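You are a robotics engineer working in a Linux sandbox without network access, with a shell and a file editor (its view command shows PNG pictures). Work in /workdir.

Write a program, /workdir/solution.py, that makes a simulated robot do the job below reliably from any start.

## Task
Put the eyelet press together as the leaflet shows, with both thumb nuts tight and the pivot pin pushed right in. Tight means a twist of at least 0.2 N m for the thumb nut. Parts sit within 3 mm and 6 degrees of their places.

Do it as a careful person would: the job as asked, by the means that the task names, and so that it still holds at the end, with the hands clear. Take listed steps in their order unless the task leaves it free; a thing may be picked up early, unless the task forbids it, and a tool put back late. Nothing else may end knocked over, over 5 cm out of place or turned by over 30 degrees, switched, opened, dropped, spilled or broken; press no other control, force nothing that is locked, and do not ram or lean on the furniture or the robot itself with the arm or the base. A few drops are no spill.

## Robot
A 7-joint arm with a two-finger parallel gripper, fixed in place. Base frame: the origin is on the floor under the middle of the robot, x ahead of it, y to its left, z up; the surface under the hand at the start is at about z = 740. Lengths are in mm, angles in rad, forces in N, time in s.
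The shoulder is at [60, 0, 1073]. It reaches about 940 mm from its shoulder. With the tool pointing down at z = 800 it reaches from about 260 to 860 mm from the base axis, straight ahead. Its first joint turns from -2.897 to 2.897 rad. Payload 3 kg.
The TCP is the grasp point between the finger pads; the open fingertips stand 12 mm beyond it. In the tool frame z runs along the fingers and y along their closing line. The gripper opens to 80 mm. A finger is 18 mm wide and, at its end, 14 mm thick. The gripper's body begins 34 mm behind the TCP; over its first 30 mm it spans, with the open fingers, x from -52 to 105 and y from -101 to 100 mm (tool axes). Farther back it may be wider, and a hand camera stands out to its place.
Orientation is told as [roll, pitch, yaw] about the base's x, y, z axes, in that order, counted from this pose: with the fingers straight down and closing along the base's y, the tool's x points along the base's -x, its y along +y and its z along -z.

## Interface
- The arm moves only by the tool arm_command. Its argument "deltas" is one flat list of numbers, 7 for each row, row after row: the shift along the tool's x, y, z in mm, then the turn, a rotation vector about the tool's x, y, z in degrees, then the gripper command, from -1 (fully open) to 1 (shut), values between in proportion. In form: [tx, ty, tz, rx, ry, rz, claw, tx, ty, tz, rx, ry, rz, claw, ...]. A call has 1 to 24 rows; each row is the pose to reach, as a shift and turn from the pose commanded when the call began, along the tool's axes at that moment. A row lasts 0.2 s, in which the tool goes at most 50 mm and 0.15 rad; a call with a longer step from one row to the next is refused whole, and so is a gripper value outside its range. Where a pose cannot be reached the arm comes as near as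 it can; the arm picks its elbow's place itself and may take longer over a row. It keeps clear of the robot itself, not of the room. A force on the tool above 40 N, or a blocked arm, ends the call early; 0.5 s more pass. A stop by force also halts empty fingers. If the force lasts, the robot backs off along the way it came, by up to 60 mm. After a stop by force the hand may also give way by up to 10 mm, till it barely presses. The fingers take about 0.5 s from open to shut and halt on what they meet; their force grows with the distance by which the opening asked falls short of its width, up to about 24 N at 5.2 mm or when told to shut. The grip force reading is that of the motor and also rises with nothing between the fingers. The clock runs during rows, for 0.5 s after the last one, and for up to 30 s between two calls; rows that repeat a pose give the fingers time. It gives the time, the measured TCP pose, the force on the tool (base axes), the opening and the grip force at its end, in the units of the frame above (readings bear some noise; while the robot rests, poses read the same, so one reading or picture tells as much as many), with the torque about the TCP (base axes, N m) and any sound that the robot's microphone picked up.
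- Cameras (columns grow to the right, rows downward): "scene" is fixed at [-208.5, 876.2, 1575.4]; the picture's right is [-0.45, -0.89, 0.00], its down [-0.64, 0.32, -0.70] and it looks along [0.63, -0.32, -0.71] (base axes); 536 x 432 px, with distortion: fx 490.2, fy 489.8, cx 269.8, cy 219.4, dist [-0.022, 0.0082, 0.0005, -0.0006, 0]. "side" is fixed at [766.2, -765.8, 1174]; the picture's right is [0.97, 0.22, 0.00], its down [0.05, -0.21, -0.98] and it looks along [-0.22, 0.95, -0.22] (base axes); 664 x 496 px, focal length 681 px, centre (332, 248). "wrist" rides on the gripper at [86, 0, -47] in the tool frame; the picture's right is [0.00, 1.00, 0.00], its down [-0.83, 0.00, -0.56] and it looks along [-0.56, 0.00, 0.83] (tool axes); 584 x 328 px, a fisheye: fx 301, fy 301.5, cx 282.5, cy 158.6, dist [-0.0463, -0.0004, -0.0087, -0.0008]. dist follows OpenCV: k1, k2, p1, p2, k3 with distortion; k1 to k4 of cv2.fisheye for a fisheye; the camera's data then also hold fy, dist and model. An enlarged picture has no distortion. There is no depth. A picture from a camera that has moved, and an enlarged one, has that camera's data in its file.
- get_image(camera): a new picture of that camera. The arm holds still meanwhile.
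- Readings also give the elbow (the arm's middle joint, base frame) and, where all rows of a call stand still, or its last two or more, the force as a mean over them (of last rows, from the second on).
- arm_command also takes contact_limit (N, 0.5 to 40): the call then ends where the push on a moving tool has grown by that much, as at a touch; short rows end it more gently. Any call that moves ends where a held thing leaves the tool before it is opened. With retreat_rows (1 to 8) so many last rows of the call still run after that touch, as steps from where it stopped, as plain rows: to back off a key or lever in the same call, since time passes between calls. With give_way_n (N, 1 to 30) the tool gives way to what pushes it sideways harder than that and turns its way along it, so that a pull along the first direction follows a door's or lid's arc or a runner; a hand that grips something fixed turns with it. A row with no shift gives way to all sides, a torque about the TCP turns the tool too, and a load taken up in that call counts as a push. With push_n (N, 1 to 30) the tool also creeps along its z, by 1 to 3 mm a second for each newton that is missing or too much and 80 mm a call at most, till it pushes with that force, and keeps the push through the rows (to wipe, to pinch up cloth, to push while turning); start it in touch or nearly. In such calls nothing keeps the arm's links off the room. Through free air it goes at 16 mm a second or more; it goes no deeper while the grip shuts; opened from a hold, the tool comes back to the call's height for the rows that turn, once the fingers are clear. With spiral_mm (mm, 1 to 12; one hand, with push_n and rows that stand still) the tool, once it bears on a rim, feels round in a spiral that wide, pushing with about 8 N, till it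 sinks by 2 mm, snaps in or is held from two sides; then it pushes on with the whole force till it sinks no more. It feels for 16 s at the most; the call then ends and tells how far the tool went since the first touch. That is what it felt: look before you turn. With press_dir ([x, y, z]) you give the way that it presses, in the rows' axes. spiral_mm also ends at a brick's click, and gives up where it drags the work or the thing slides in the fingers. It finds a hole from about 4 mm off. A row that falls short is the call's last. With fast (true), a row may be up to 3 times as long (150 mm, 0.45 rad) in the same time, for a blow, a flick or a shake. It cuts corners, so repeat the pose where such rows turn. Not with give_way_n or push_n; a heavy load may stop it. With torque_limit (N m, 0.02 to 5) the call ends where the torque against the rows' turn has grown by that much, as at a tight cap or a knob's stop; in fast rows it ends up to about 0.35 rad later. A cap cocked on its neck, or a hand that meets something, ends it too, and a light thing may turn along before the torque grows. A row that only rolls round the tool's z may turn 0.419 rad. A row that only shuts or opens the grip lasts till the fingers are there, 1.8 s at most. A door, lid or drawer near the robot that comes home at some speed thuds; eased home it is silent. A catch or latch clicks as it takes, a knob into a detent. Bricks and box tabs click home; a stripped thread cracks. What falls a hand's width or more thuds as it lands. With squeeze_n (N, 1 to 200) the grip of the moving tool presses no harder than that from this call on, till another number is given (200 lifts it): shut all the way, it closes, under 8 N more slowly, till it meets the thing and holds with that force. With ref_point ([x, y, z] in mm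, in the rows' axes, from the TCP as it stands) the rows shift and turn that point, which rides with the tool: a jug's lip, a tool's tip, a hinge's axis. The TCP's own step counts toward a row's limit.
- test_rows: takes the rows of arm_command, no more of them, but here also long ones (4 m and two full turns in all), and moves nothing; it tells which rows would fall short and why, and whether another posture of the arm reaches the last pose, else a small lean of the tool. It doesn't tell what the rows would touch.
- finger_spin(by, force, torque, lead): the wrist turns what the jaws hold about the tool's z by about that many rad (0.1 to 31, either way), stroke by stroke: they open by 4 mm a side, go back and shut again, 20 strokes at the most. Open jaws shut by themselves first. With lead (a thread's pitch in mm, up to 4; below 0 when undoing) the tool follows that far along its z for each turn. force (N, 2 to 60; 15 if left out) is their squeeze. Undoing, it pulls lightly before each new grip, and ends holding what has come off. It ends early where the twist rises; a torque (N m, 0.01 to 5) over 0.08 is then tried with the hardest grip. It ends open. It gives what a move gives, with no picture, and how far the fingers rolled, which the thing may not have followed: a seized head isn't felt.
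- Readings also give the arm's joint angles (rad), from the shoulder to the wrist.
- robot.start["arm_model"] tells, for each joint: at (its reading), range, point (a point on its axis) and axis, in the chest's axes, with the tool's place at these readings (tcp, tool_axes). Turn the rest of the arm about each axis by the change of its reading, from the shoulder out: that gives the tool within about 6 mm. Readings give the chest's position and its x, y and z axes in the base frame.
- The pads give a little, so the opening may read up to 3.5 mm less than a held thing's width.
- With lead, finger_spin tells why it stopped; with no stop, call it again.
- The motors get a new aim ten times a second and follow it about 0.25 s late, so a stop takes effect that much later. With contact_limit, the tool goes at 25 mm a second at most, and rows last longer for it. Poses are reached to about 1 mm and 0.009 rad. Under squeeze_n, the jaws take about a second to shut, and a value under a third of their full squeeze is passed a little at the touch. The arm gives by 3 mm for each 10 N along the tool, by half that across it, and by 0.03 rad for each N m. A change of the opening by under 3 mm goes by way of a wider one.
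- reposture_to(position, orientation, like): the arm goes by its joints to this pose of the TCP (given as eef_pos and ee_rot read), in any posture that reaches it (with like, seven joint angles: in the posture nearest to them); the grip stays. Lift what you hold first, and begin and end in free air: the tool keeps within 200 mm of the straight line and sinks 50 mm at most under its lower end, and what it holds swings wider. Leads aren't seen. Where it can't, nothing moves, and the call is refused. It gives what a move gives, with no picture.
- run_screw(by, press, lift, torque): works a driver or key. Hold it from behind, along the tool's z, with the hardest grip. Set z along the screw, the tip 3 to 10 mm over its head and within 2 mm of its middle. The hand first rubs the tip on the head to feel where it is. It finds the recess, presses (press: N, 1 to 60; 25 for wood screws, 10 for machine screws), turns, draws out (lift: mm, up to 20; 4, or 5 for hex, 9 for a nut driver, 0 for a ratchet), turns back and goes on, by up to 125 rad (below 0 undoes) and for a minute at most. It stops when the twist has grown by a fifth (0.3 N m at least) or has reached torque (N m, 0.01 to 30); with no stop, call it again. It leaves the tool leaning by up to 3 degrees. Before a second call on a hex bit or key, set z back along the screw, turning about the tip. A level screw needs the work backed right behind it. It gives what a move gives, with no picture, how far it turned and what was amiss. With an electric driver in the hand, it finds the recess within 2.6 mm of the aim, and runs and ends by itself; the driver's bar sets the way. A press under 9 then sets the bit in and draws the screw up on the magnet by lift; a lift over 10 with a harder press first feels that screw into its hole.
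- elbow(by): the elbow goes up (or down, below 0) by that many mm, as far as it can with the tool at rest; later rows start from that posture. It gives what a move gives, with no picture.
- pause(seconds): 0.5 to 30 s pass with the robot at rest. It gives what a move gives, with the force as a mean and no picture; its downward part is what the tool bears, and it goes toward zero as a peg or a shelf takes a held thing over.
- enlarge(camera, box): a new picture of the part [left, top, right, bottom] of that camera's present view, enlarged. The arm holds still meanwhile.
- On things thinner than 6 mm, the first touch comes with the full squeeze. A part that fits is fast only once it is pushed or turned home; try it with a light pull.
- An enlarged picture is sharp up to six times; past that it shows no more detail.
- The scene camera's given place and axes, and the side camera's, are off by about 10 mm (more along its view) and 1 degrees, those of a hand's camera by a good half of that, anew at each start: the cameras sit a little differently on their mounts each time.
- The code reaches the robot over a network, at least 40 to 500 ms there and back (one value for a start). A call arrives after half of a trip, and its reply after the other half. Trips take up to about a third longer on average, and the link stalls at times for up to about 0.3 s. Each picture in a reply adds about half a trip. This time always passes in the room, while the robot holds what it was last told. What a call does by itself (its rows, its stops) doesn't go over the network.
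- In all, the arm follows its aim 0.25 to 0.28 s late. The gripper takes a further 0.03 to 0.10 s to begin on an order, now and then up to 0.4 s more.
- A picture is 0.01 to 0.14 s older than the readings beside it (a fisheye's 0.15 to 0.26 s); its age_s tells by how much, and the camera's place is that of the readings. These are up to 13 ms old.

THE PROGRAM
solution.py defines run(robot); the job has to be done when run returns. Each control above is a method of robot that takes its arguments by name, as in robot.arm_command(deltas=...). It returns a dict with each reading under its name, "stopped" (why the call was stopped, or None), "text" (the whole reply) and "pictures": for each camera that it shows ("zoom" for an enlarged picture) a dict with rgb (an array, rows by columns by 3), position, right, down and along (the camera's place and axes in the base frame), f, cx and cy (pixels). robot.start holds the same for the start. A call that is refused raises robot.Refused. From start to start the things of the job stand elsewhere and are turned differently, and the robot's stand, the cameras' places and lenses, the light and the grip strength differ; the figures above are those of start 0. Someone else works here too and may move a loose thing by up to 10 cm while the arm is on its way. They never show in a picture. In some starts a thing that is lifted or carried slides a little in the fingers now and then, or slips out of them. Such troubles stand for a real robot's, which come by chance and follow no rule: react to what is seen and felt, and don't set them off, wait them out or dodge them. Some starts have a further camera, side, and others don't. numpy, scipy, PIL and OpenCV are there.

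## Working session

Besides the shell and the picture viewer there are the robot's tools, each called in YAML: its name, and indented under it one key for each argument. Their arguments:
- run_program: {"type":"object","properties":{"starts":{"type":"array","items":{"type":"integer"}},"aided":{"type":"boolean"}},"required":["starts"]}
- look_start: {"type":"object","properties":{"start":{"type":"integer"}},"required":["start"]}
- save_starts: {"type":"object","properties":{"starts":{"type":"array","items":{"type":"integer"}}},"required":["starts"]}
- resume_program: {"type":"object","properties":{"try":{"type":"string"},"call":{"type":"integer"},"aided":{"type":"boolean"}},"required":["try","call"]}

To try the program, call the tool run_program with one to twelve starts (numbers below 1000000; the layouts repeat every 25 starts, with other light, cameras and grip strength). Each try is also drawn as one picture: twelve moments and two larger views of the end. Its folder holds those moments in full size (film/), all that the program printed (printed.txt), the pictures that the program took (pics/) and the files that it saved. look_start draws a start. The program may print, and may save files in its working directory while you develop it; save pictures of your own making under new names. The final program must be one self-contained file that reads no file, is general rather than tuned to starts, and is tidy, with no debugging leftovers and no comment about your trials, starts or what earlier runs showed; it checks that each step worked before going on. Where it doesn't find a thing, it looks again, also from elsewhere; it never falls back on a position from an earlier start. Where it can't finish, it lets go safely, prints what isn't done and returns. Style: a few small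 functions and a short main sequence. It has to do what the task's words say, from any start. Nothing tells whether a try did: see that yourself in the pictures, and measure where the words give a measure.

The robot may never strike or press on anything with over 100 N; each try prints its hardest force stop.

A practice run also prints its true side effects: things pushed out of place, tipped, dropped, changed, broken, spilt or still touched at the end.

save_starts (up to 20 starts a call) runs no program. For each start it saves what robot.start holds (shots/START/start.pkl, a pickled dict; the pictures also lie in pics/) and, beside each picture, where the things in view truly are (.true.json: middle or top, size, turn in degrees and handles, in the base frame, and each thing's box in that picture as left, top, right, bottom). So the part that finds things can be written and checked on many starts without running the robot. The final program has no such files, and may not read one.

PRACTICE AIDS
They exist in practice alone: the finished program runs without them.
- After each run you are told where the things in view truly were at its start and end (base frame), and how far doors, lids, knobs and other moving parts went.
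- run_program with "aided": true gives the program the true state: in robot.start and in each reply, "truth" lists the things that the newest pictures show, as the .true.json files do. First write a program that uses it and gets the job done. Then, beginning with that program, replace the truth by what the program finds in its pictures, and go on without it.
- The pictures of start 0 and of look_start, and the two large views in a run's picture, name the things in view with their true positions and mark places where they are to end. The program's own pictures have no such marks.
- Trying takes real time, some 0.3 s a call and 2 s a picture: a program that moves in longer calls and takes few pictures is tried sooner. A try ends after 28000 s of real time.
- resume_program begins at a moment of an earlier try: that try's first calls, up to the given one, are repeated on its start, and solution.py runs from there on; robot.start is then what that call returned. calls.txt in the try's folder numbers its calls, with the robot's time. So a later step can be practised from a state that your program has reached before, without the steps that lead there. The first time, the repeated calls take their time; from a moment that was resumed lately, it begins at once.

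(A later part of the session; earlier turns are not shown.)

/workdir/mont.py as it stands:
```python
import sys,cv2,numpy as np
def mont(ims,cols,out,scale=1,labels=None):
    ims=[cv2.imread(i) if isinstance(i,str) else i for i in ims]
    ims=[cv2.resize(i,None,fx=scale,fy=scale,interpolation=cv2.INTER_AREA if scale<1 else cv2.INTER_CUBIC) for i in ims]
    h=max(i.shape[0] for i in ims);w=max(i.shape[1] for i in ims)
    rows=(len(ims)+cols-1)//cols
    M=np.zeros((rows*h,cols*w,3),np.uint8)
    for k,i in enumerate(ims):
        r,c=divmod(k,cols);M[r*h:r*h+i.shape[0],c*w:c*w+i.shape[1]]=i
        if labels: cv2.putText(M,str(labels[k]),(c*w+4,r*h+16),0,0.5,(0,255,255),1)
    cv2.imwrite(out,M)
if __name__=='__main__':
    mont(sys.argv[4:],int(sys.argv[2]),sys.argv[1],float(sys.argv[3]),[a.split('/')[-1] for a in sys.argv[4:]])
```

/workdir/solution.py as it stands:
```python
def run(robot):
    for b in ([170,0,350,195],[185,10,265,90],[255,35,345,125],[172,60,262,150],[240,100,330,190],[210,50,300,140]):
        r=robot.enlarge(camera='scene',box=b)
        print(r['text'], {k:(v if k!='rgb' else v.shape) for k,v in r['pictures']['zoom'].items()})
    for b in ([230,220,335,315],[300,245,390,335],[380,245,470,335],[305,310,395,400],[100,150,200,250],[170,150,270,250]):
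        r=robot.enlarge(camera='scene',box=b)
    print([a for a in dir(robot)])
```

View /workdir/m.png

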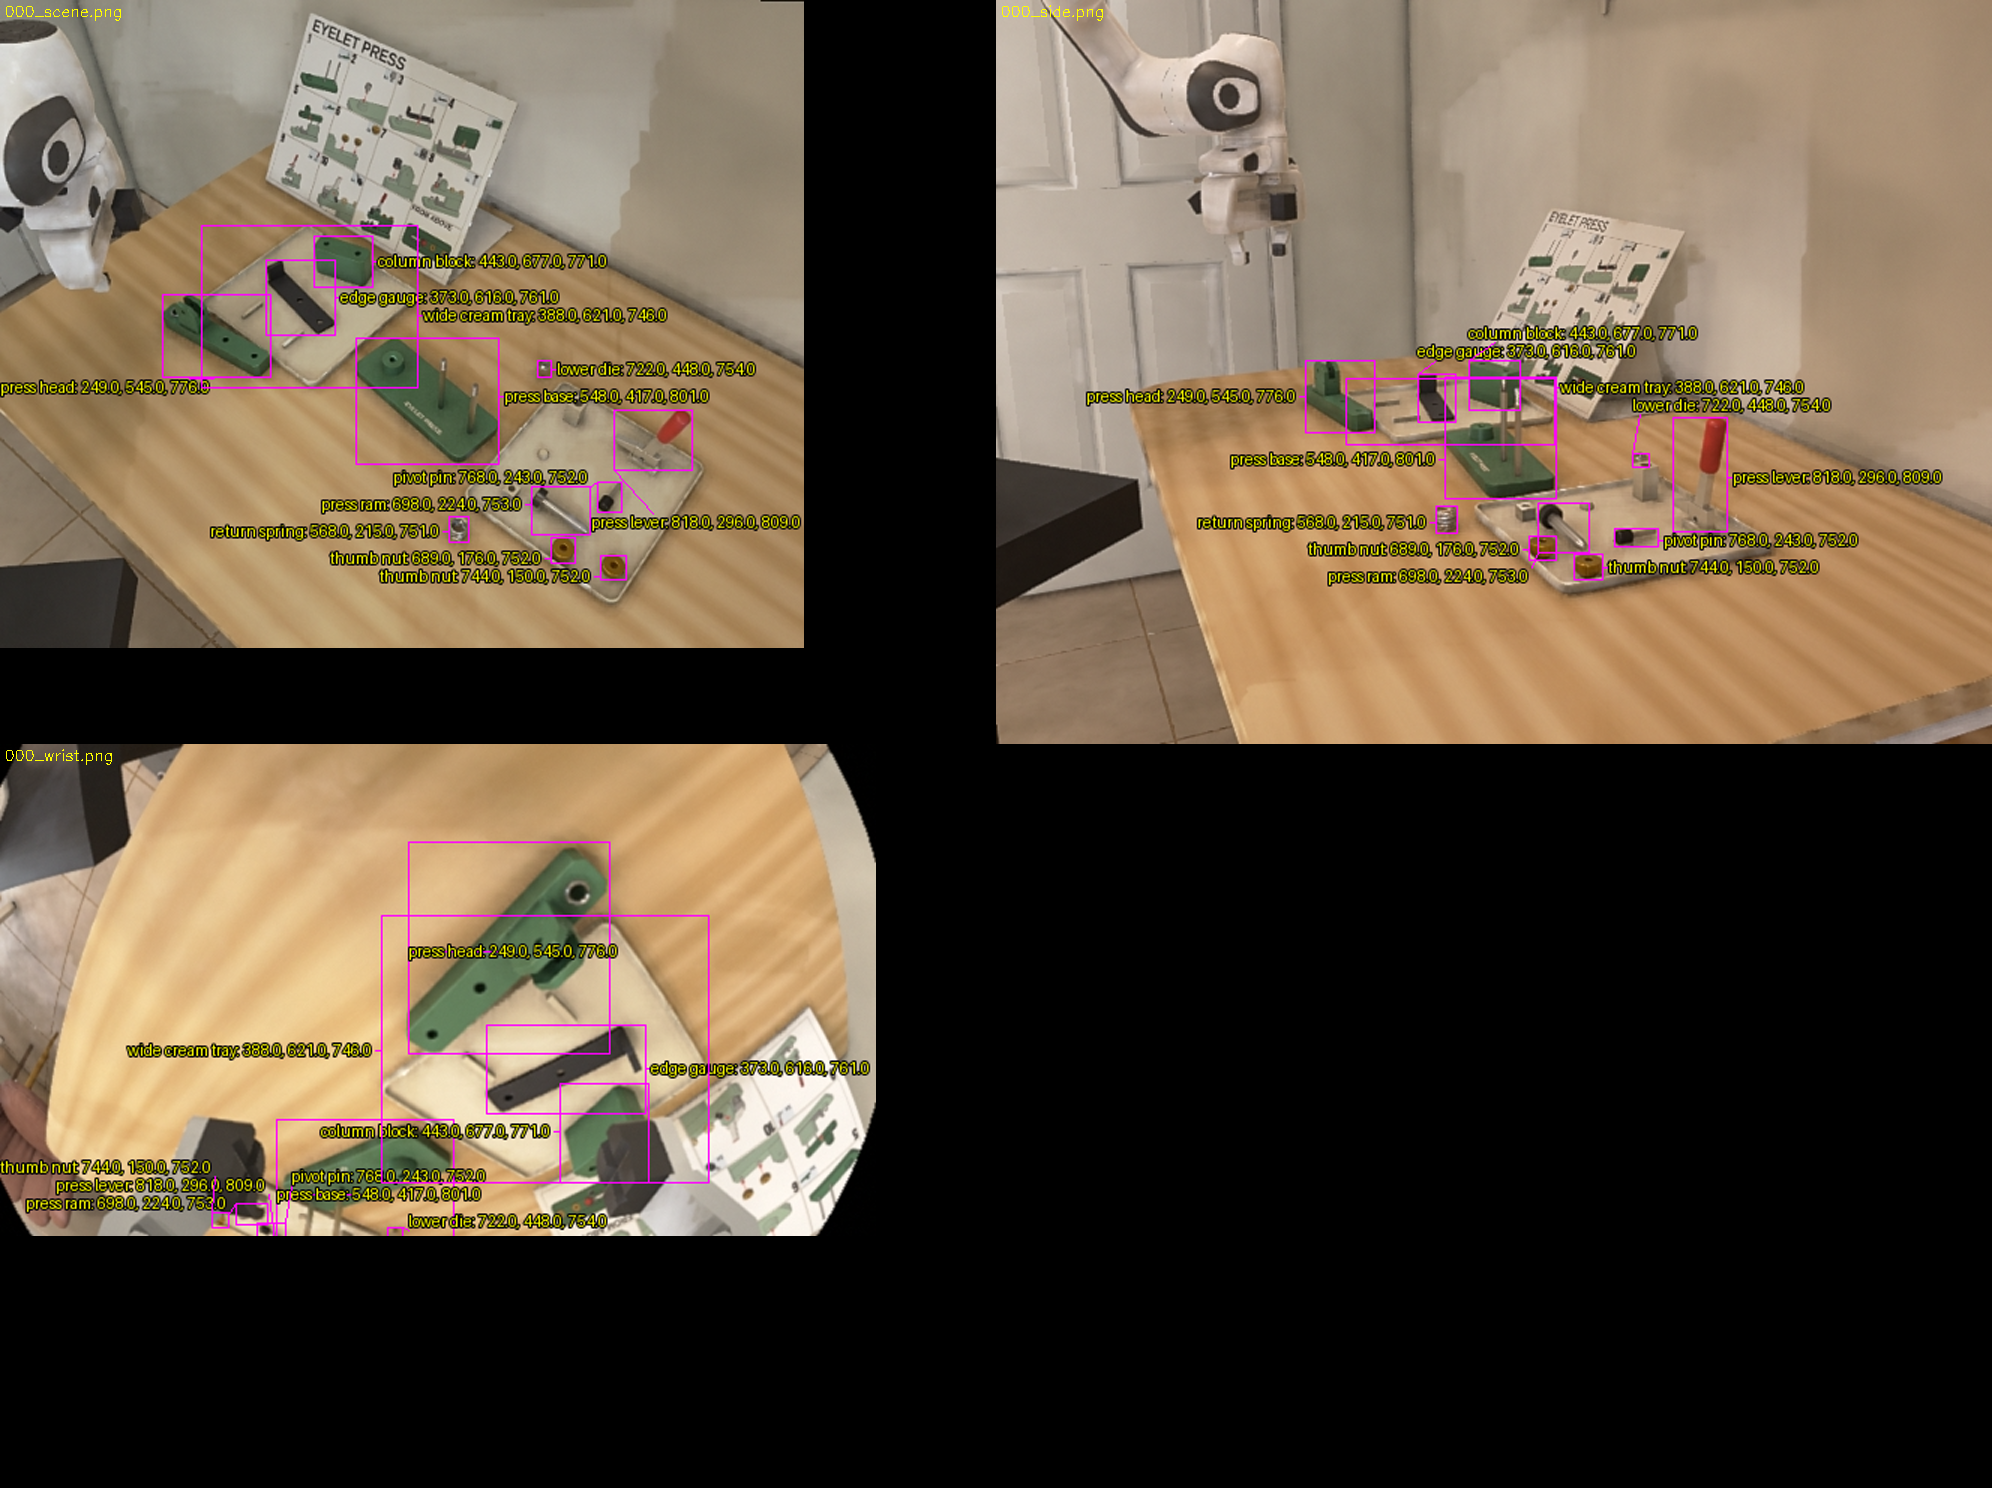

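```bash
mkdir -p /workdir/dev; cd /workdir; cat > dev/lib0.py <<'E'
import numpy as np, cv2, pickle, time, os
from scipy.spatial.transform import Rotation as Rot
DOWN=np.diag([-1.,1.,-1.])
def rot(v): return Rot.from_rotvec(v).as_matrix()
def rz(a): return rot([0,0,a])
def ry(a): return rot([0,a,0])
def rx(a): return rot([a,0,0])
def pose(R=np.eye(3),p=(0,0,0)):
    T=np.eye(4);T[:3,:3]=R;T[:3,3]=p;return T
inv=np.linalg.inv
def tool_of(r): return pose(Rot.from_euler('xyz',r['ee_rot']).as_matrix()@DOWN,r['eef_pos'])
def cam_of(p): return pose(np.c_[p['right'],p['down'],p['along']],p['position'])
MOUNT=pose(np.c_[[0,1,0],[-.827,0,-.5622],[-.5622,0,.827]],[85.8,0,-46.5])
def fish(P,w):
    r=np.hypot(P[0],P[1]);th=np.arctan2(r,P[2]);k=w['dist']
    d=th*(1+k[0]*th**2+k[1]*th**4+k[2]*th**6+k[3]*th**8)/max(r,1e-9)
    return np.array([w['f']*P[0]*d+w['cx'],w['fy']*P[1]*d+w['cy']])
class Arm:
    def __init__(s,robot):
        s.robot=robot;s.r=robot.start;s.claw=-1;s.log=[];s.w=robot.get_image(camera='wrist')['pictures']['wrist']
    def call(s,name,**k):
        t=time.time()
        s.r=getattr(s.robot,name)(**k);s.log.append((name,k,s.r,time.time()-t));return s.r
    @property
    def T(s): return tool_of(s.r)
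    def go(s,T,step=40,turn=.13,hold=1,**k):
        for _ in range(8):
            D=inv(s.T)@T;v=Rot.from_matrix(D[:3,:3]).as_rotvec()
            n=int(max(np.linalg.norm(D[:3,3])/step,np.linalg.norm(v)/turn))+1
            fr=[min(1,(i+1)/n) for i in range(n+hold)][:24]
            s.call('arm_command',deltas=[float(x) for f in fr for x in (*D[:3,3]*f,*np.degrees(v)*f,s.claw)],**k)
            if fr[-1]==1 or s.r['stopped']: break
        return s.r
    def zoom(s,P,half):
        Pc=(inv(s.T@MOUNT)@np.r_[P,1])[:3];u=fish(Pc,s.w);h=max(half/np.linalg.norm(Pc)*301,20)
        b=[max(0,u[0]-h),max(0,u[1]-h),min(584,u[0]+h),min(328,u[1]+h)]
        return s.call('enlarge',camera='wrist',box=[int(x) for x in b])
    def view(s,P,yaw,pitch,d):
        R=rz(yaw)@ry(pitch)@DOWN
        c=np.array(P)-R@MOUNT[:3,2]*d
        return pose(R,c-R@MOUNT[:3,3])
    def save(s): pickle.dump((s.robot.start,s.log),open('log.pkl','wb'))
E
cat dev/lib0.py > solution.py; cat >> solution.py <<'E'
def run(robot):
    a=Arm(robot);print(os.getcwd(),os.listdir('.'))
    tr={t['name']:t for t in robot.start['truth']};print(robot.start['truth'][:2])
    try:
        B=np.array(tr['press base']['centre']);B[2]=790
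        first=True
        for yaw,pitch,d in [(0,10,260),(-45,10,260),(-90,10,260),(-90,34,260),(0,34,260),(45,0,280),(90,-10,300),(135,10,260),(90,34,260),(0,-25,330)]:
            T=a.view(B,np.radians(yaw),np.radians(pitch),d)
            r=a.go(T)
            if first: print(r['text'],list(r),list(r['pictures']))
            print(np.round(T[:3,3],1),r['eef_pos'],r['ee_rot'],r['joint angles'],r['stopped'])
            r=a.zoom(B,110)
            if first: print(r['text'],list(r),{k:(v if k!='rgb' else v.shape) for k,v in r['pictures']['zoom'].items()})
            first=False
    finally: a.save()
E
```

```text
(no output)
```

run_program:
  starts: [4]
  aided: true

```text
start 4: the program crashed; ended at 4 s after 3 calls; force stops 0; side effects: none; picture: runs/005_start4/film.png
truly, at the start (base frame, mm): press base middle [648.0, 10.0, 801.0], turned -90.0 degrees; lower die middle [509.0, -317.0, 754.0], turned -147.0 degrees; edge gauge middle [529.0, 186.0, 767.0], turned -147.0 degrees; column block middle [517.0, 7.0, 767.0], turned -78.0 degrees; press head middle [650.0, 279.0, 780.0], turned -81.0 degrees; return spring middle [763.0, 85.0, 751.0], turned -7.0 degrees; press ram middle [655.0, -391.0, 749.0], turned 54.0 degrees; press lever middle [738.0, -270.0, 809.0], turned -90.0 degrees; pivot pin middle [665.0, -271.0, 752.0], turned -90.0 degrees; thumb nut middle [634.0, -208.0, 752.0], turned -8.0 degrees; thumb nut middle [469.0, -368.0, 748.0], turned -56.0 degrees
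truly, at the end (base frame, mm): press base middle [648.0, 10.0, 801.0], turned -90.0 degrees; lower die middle [509.0, -317.0, 754.0], turned -147.0 degrees; edge gauge middle [529.0, 186.0, 767.0], turned -147.0 degrees; column block middle [517.0, 7.0, 767.0], turned -78.0 degrees; press head middle [650.0, 279.0, 780.0], turned -81.0 degrees; return spring middle [763.0, 85.0, 751.0], turned -7.0 degrees; press ram middle [655.0, -391.0, 749.0], turned 54.0 degrees; press lever middle [738.0, -270.0, 809.0], turned -90.0 degrees; pivot pin middle [665.0, -271.0, 752.0], turned -90.0 degrees; thumb nut middle [634.0, -208.0, 752.0], turned -8.0 degrees; thumb nut middle [469.0, -368.0, 748.0], turned -56.0 degrees; narrow cream tray middle [663.0, -235.0, 762.0], turned -90.0 degrees; wide cream tray middle [650.0, 279.0, 746.0], turned -81.0 degrees
/workdir/runs/005_start4 ['.link', 'solution.py', 'printed.txt', 'pics']
[{'name': 'press base', 'centre': [648.0, 10.0, 801.0], 'size': [215.0, 85.0, 123.0], 'yaw': -90.0, 'tilt': 0, 'foot_top_z': [740.0, 863.0]}, {'name': 'lower die', 'centre': [509.0, -317.0, 754.0], 'size': [20.0, 20.0, 29.0], 'yaw': -147.0, 'tilt': 0, 'foot_top_z': [740.0, 769.0]}]
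time_s: 3.1
eef_pos: [616.7, 9.0, 965.3]
ee_rot: [0.002, 0.178, 0.0]
wrist_force: [0.4, 0.6, 0.5]
wrist_torque: [-0.01, -0.02, -0.04]
grip_width: 80.2
finger_force: 0.0
joint angles: [0.283, 0.251, -0.283, 2.004, 0.082, 1.077, -0.042]
elbow: [217.2, 22.5, 1360.7]
joints allow a turn about the tool's z of: [2.618, -3.665]
chest position: [0.1, 0.0, 1072.9]
chest axes: [[1.0, -0.0001, 0.0001], [0.0001, 1.0, 0.0], [-0.0001, 0.0, 1.0]] ['stopped', 'text', 'time_s', 'eef_pos', 'ee_rot', 'wrist_force', 'wrist_torque', 'grip_width', 'finger_force', 'joint angles', 'elbow', "joints allow a turn about the tool's z of", 'chest position', 'chest axes', 'truth', 'pictures'] []
[617.8  10.  966.4] [616.7, 9.0, 965.3] [0.002, 0.178, 0.0] [0.283, 0.251, -0.283, 2.004, 0.082, 1.077, -0.042] None
1.96 times; it has an f, cx and cy of its own ['stopped', 'text', '1.96 times; it has an f, cx and cy of its own', 'truth', 'pictures'] {'position': array([ 540.3,    9.4, 1026.2]), 'right': array([-2.e-04,  1.e+00,  4.e-04]), 'down': array([0.9134, 0.    , 0.407 ]), 'along': array([ 4.070e-01,  5.000e-04, -9.134e-01]), 'f': 589.5, 'cx': 291.8, 'cy': 286.7, 'age_s': 0.23, 'rgb': (584, 584, 3)}
Traceback (most recent call last):
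  File "solution.py", line 51, in run
    r=a.go(T)
  File "solution.py", line 28, in go
    D=inv(s.T)@T;v=Rot.from_matrix(D[:3,:3]).as_rotvec()
          ^^^
  File "solution.py", line 25, in T
    def T(s): return tool_of(s.r)
                     ~~~~~~~^^^^^
  File "solution.py", line 11, in tool_of
    def tool_of(r): return pose(Rot.from_euler('xyz',r['ee_rot']).as_matrix()@DOWN,r['eef_pos'])
                                                     ~^^^^^^^^^^
KeyError: 'ee_rot'
```

```bash
cd /workdir; python3 - <<'E'
s=open('dev/lib0.py').read()
s=s.replace("s.r=getattr(s.robot,name)(**k);s.log.append((name,k,s.r,time.time()-t));return s.r","r=getattr(s.robot,name)(**k);s.log.append((name,k,r,time.time()-t,s.tag))\n        if 'eef_pos' in r: s.r=r\n        return r").replace("s.claw=-1;","s.claw=-1;s.tag='';")
open('dev/lib0.py','w').write(s)
E
cat dev/lib0.py > solution.py; cat >> solution.py <<'E'
def run(robot):
    a=Arm(robot)
    tr={t['name']:t for t in robot.start['truth'][::-1]}
    try:
        B=np.array(tr['press base']['centre']);B[2]=790;a.tag='press base'
        for yaw,pitch,d in [(0,10,260),(-45,10,260),(-90,10,260),(-90,34,260),(0,34,260),(45,0,280),(90,-10,300),(135,10,260),(90,34,260),(0,-25,330)]:
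            T=a.view(B,np.radians(yaw),np.radians(pitch),d)
            r=a.go(T)
            print(np.round(T[:3,3],1),r['eef_pos'],r['ee_rot'],r['joint angles'],r['stopped'])
            r=a.zoom(B,110)
        for n,h in [('column block',55),('edge gauge',80),('press head',105),('return spring',20),('press lever',75),('pivot pin',30),('thumb nut',20),('press ram',45),('lower die',20)]:
            B=np.array(tr[n]['centre']);a.tag=n
            for yaw,pitch,d in [(-80,0,330),(-30,25,280),(0,-25,380),(45,-15,350),(90,10,300)]:
                T=a.view(B,np.radians(yaw),np.radians(pitch),d)
                if T[2,3]<910: T=a.view(B,np.radians(yaw),np.radians(pitch),d+40)
                r=a.go(T)
                print(n,np.round(T[:3,3],1),r['eef_pos'],r['stopped'])
                r=a.zoom(B,h)
    finally: a.save()
E
```

```text
(no output)
```

run_program:
  starts: [4]
  aided: true

```text
start 4: the program ran to its end; ended at 194 s after 111 calls; force stops 0; side effects: none; picture: runs/006_start4/film.png
truly, at the start (base frame, mm): press base middle [648.0, 10.0, 801.0], turned -90.0 degrees; lower die middle [509.0, -317.0, 754.0], turned -147.0 degrees; edge gauge middle [529.0, 186.0, 767.0], turned -147.0 degrees; column block middle [517.0, 7.0, 767.0], turned -78.0 degrees; press head middle [650.0, 279.0, 780.0], turned -81.0 degrees; return spring middle [763.0, 85.0, 751.0], turned -7.0 degrees; press ram middle [655.0, -391.0, 749.0], turned 54.0 degrees; press lever middle [738.0, -270.0, 809.0], turned -90.0 degrees; pivot pin middle [665.0, -271.0, 752.0], turned -90.0 degrees; thumb nut middle [634.0, -208.0, 752.0], turned -8.0 degrees; thumb nut middle [469.0, -368.0, 748.0], turned -56.0 degrees
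truly, at the end (base frame, mm): press base middle [648.0, 10.0, 801.0], turned -90.0 degrees; lower die middle [509.0, -317.0, 754.0], turned -147.0 degrees; edge gauge middle [529.0, 186.0, 767.0], turned -147.0 degrees; column block middle [517.0, 7.0, 767.0], turned -78.0 degrees; press head middle [650.0, 279.0, 780.0], turned -81.0 degrees; return spring middle [763.0, 85.0, 751.0], turned -7.0 degrees; press ram middle [655.0, -391.0, 749.0], turned 54.0 degrees; press lever middle [738.0, -270.0, 809.0], turned -90.0 degrees; pivot pin middle [665.0, -271.0, 752.0], turned -90.0 degrees; thumb nut middle [634.0, -208.0, 752.0], turned -8.0 degrees; thumb nut middle [469.0, -368.0, 748.0], turned -56.0 degrees; narrow cream tray middle [663.0, -235.0, 762.0], turned -90.0 degrees
1, 973.5] None
column block [517.  -39.6 979.9] [517.0, -37.1, 980.8] None
edge gauge [511.7 284.2 993.4] [511.4, 282.0, 992.9] None
edge gauge [540.5 179.3 965. ] [541.9, 180.5, 966.0] None
edge gauge [300.  186.  955.6] [314.9, 185.6, 955.3] None
edge gauge [408.7  65.7 973. ] [315.9, 184.9, 954.8] None
edge gauge [529.  139.4 979.9] [529.0, 139.4, 980.0] None
press head [ 632.7  377.2 1006.4] [633.3, 377.7, 1006.4] None
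press head [661.5 272.3 978. ] [660.1, 269.7, 978.4] None
press head [421.  279.  968.6] [420.9, 281.4, 971.9] None
press head [529.7 158.7 986. ] [530.1, 159.1, 983.3] None
press head [650.  232.4 992.9] [650.7, 232.6, 993.7] None
return spring [745.7 183.2 977.4] [747.0, 183.3, 975.7] None
return spring [774.5  78.3 949. ] [772.9, 76.3, 948.9] None
return spring [534.   85.  939.6] [536.8, 85.9, 941.3] None
return spring [642.7 -35.3 957. ] [638.0, -34.5, 957.1] None
return spring [763.   38.4 963.9] [764.1, 37.0, 964.2] None
press lever [ 720.7 -171.8 1035.4] [723.1, -170.8, 1034.2] None
press lever [ 749.5 -276.7 1007. ] [739.8, -244.6, 1015.1] None
press lever [ 509.  -270.   997.6] [510.0, -270.3, 997.6] None
press lever [ 617.7 -390.3 1015. ] [617.4, -389.9, 1012.6] None
press lever [ 738.  -316.6 1021.9] [737.1, -315.8, 1022.5] None
pivot pin [ 647.7 -172.8  978.4] [649.8, -174.1, 980.0] None
pivot pin [ 676.5 -277.7  950. ] [674.5, -278.5, 949.6] None
pivot pin [ 436.  -271.   940.6] [435.6, -270.5, 940.0] None
pivot pin [ 544.7 -391.3  958. ] [547.2, -390.8, 957.0] None
pivot pin [ 665.  -317.6  964.9] [662.0, -316.2, 967.6] None
thumb nut [ 616.7 -109.8  978.4] [617.5, -110.8, 976.6] None
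thumb nut [ 645.5 -214.7  950. ] [647.2, -216.6, 948.9] None
thumb nut [ 405.  -208.   940.6] [404.1, -207.0, 942.0] None
thumb nut [ 513.7 -328.3  958. ] [510.3, -328.5, 958.3] None
thumb nut [ 634.  -254.6  964.9] [638.1, -255.3, 965.5] None
press ram [ 637.7 -292.8  975.4] [635.3, -291.6, 973.4] None
press ram [ 666.5 -397.7  947. ] [661.5, -384.8, 952.1] None
press ram [ 426.  -391.   937.6] [426.7, -393.2, 938.2] None
press ram [ 534.7 -511.3  955. ] [535.3, -510.7, 950.4] None
press ram [ 655.  -437.6  961.9] [653.7, -437.2, 963.5] None
lower die [ 491.7 -218.8  980.4] [492.7, -218.3, 982.3] None
lower die [ 520.5 -323.7  952. ] [521.4, -324.3, 950.7] None
lower die [ 280.  -317.   942.6] [277.2, -317.1, 944.1] None
lower die [ 388.7 -437.3  960. ] [390.3, -438.2, 960.0] None
lower die [ 509.  -363.6  966.9] [510.3, -362.4, 967.4] None
```

```bash
cd /workdir; head -12 runs/006_start4/printed.txt; cat > dev/show.py <<'E'
import sys,pickle,numpy as np,cv2
sys.path.insert(0,'/workdir')
from mont import mont
st,log=pickle.load(open(sys.argv[1],'rb'))
ims=[];lab=[]
for i,l in enumerate(log):
    if l[0]=='enlarge' and any(t in l[4] for t in sys.argv[4:]):
        ims.append(l[2]['pictures']['zoom']['rgb'][...,::-1]);lab.append(f'{i} {l[4]}')
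mont(ims,5,sys.argv[2],float(sys.argv[3]),lab)
E
python3 - <<'E'
import pickle,numpy as np
st,log=pickle.load(open('/workdir/runs/006_start4/log.pkl','rb'))
for n in ('enlarge','arm_command'): print(n,np.round([l[3] for l in log if l[0]==n],1))
for l in log:
    if l[0]=='arm_command' and len(l[2]['text'].split('\n'))>12: print([x for x in l[2]['text'].split('\n') if x.split(':')[0] not in log[1][2]])
E
python3 dev/show.py runs/006_start4/log.pkl m.png 0.66 base column gauge; python3 dev/show.py runs/006_start4/log.pkl m2.png 0.66 head spring lever pin;python3 dev/show.py runs/006_start4/log.pkl m3.png 0.66 nut ram die
```

```text
[617.8  10.  966.4] [617.1, 9.0, 965.5] [0.002, 0.174, -0.002] [0.284, 0.25, -0.283, 2.005, 0.082, 1.072, -0.042] None
[626.7  31.3 966.4] [627.5, 32.5, 966.8] [-0.005, 0.173, -0.784] [0.33, 0.257, -0.321, 2.005, 0.234, 1.031, 0.661] None
[648.   40.2 966.4] [649.1, 39.2, 967.3] [0.001, 0.174, -1.573] [0.386, 0.262, -0.375, 2.028, 0.347, 0.894, 1.372] None
[648.  -34.2 963.5] [647.1, -33.2, 963.0] [0.004, 0.595, -1.564] [0.147, 0.349, -0.391, 1.936, 0.782, 1.178, 0.911] None
[692.2  10.  963.5] [692.2, 11.3, 962.0] [0.003, 0.595, 0.002] [0.133, 0.819, -0.195, 1.096, 0.126, 1.836, -0.051] None
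[597.4 -40.6 975.1] [596.2, -41.8, 975.5] [0.0, 0.002, 0.783] [0.086, 0.091, -0.164, 2.22, 0.019, 0.831, -0.874] None
[ 648.  -106.6  974.1] [648.9, -106.5, 975.3] [-0.002, -0.18, 1.573] [-0.11, 0.276, -0.119, 1.957, 0.253, 0.965, -1.946] None
[669.3 -11.3 966.4] [668.5, -12.8, 965.2] [0.009, 0.18, 2.358] [0.044, 0.25, -0.044, 2.063, -0.187, 0.716, -2.222] None
[648.   54.2 963.5] [649.3, 55.7, 964.6] [-0.007, 0.588, 1.567] [0.433, 0.342, -0.206, 1.927, -0.571, 1.098, -1.012] None
[461.9  10.  953.1] [461.1, 10.3, 953.8] [-0.002, -0.429, 0.0] [0.129, -0.335, -0.194, 2.95, -0.375, 0.098, 0.298] None
column block [499.7 105.2 993.4] [500.3, 105.1, 994.5] None
column block [5.285e+02 3.000e-01 9.650e+02] [528.5, -1.2, 965.1] None
enlarge [1.5 1.7 1.5 1.5 1.4 1.7 1.6 1.8 1.4 2.  1.3 1.8 1.4 1.7 1.5 1.8 1.6 2.
 1.5 2.3 2.1 1.7 2.2 1.8 2.4 2.2 1.7 2.4 1.9 2.7 2.5 2.  2.6 2.3 1.7 2.1
 1.6 1.6 2.4 1.6 2.1 1.6 1.6 2.1 1.6 2.2 1.7 1.8 2.8 1.9 1.7 1.9 1.8 1.9
 2.3]
arm_command [1.3 1.1 1.1 0.8 1.7 1.4 1.2 1.2 1.1 1.7 1.5 1.3 1.8 1.2 1.2 2.6 1.6 1.6
 0.9 2.2 4.3 1.7 1.6 1.4 1.6 3.7 1.7 1.7 1.5 1.6 3.2 2.2 2.1 1.6 1.5 3.3
 1.6 1.7 1.5 1.5 3.2 1.5 1.7 1.4 1.5 3.1 2.4 2.  1.7 1.5 3.4 1.9 1.7 1.5
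 1.4]
['time_s: 41.8', 'eef_pos: [358.0, 8.4, 955.6]', 'ee_rot: [0.045, -0.186, -0.159]', 'wrist_force: [1.6, -0.1, -0.3]', 'wrist_torque: [0.03, -0.01, 0.03]', 'grip_width: 80.2', 'finger_force: 0.1', 'joint angles: [0.792, -1.115, -1.021, 3.028, -1.105, 1.021, 0.901]', 'elbow: [-75.4, -239.0, 1251.5]', 'out of reach, approached as far as the arm can: row 6 (row 6: joint 4 at its end (1 is at the shoulder); short by 10.0 mm and 0.035 rad)', "joints allow a turn about the tool's z of: [1.222, 0.0]", 'chest position: [0.2, -0.1, 1072.9]', 'chest axes: [[1.0, 0.0001, -0.0001], [-0.0001, 1.0, 0.0001], [0.0001, -0.0001, 1.0]]']
['time_s: 59.7', 'eef_pos: [314.9, 185.6, 955.3]', 'ee_rot: [0.012, -0.384, -0.037]', 'wrist_force: [-0.2, 0.4, 0.7]', 'wrist_torque: [-0.03, 0.02, -0.02]', 'grip_width: 80.2', 'finger_force: 0.0', 'joint angles: [1.335, -0.873, -0.796, 3.035, -1.218, 0.88, 1.573]', 'elbow: [70.3, -211.1, 1320.0]', "out of reach, approached as far as the arm can: row 8 (row 8: the arm would meet the robot's body; short by 15.0 mm and 0.07 rad)", "joints allow a turn about the tool's z of: [0.524, -0.175]", 'chest position: [-0.0, 0.1, 1072.9]', 'chest axes: [[1.0, 0.0, 0.0001], [0.0, 1.0, -0.0001], [-0.0001, 0.0001, 1.0]]']
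['time_s: 61.2', 'eef_pos: [315.9, 184.9, 954.8]', 'ee_rot: [0.01, -0.381, -0.026]', 'wrist_force: [0.8, -0.1, 0.6]', 'wrist_torque: [0.01, 0.0, 0.0]', 'grip_width: 80.2', 'finger_force: 0.0', 'joint angles: [1.344, -0.88, -0.815, 3.033, -1.227, 0.887, 1.56]', 'elbow: [71.5, -216.2, 1319.0]', "out of reach, approached as far as the arm can: row 1 (row 1: the arm would meet the robot's body; short by 21.0 mm and 0.105 rad)", "joints allow a turn about the tool's z of: [0.524, 0.0]", 'chest position: [0.2, -0.1, 1072.9]', 'chest axes: [[1.0, 0.0, -0.0001], [0.0, 1.0, 0.0001], [0.0001, -0.0001, 1.0]]']
['time_s: 111.7', 'eef_pos: [739.8, -244.6, 1015.1]', 'ee_rot: [-0.047, 0.309, -0.792]', 'wrist_force: [0.5, 0.6, -0.2]', 'wrist_torque: [0.04, -0.01, 0.0]', 'grip_width: 80.2', 'finger_force: 0.0', 'joint angles: [2.58, -1.183, -2.302, 0.417, -0.641, 1.953, 0.56]', 'elbow: [358.6, -113.6, 1137.8]', 'out of reach, approached as far as the arm can: row 6 (row 6: the arm is stretched; short by 6.0 mm and 0.052 rad)', "joints allow a turn about the tool's z of: [1.571, -4.189]", 'chest position: [0.1, 0.0, 1072.9]', 'chest axes: [[1.0, 0.0, 0.0], [0.0, 1.0, 0.0], [0.0, 0.0, 1.0]]']
['time_s: 166.3', 'eef_pos: [661.5, -384.8, 952.1]', 'ee_rot: [-0.021, 0.387, -0.634]', 'wrist_force: [-0.5, -1.5, 0.9]', 'wrist_torque: [0.04, -0.07, 0.01]', 'grip_width: 80.2', 'finger_force: 0.1', 'joint angles: [2.365, -1.246, -2.323, 0.469, -0.709, 1.946, 0.201]', 'elbow: [328.1, -180.2, 1118.3]', 'out of reach, approached as far as the arm can: row 8 (row 8: the arm is stretched; short by 13.0 mm and 0.122 rad)', "joints allow a turn about the tool's z of: [1.92, -3.84]", 'chest position: [-0.0, -0.1, 1072.9]', 'chest axes: [[1.0, 0.0001, 0.0001], [-0.0001, 1.0, 0.0001], [-0.0001, -0.0001, 1.0]]']
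```

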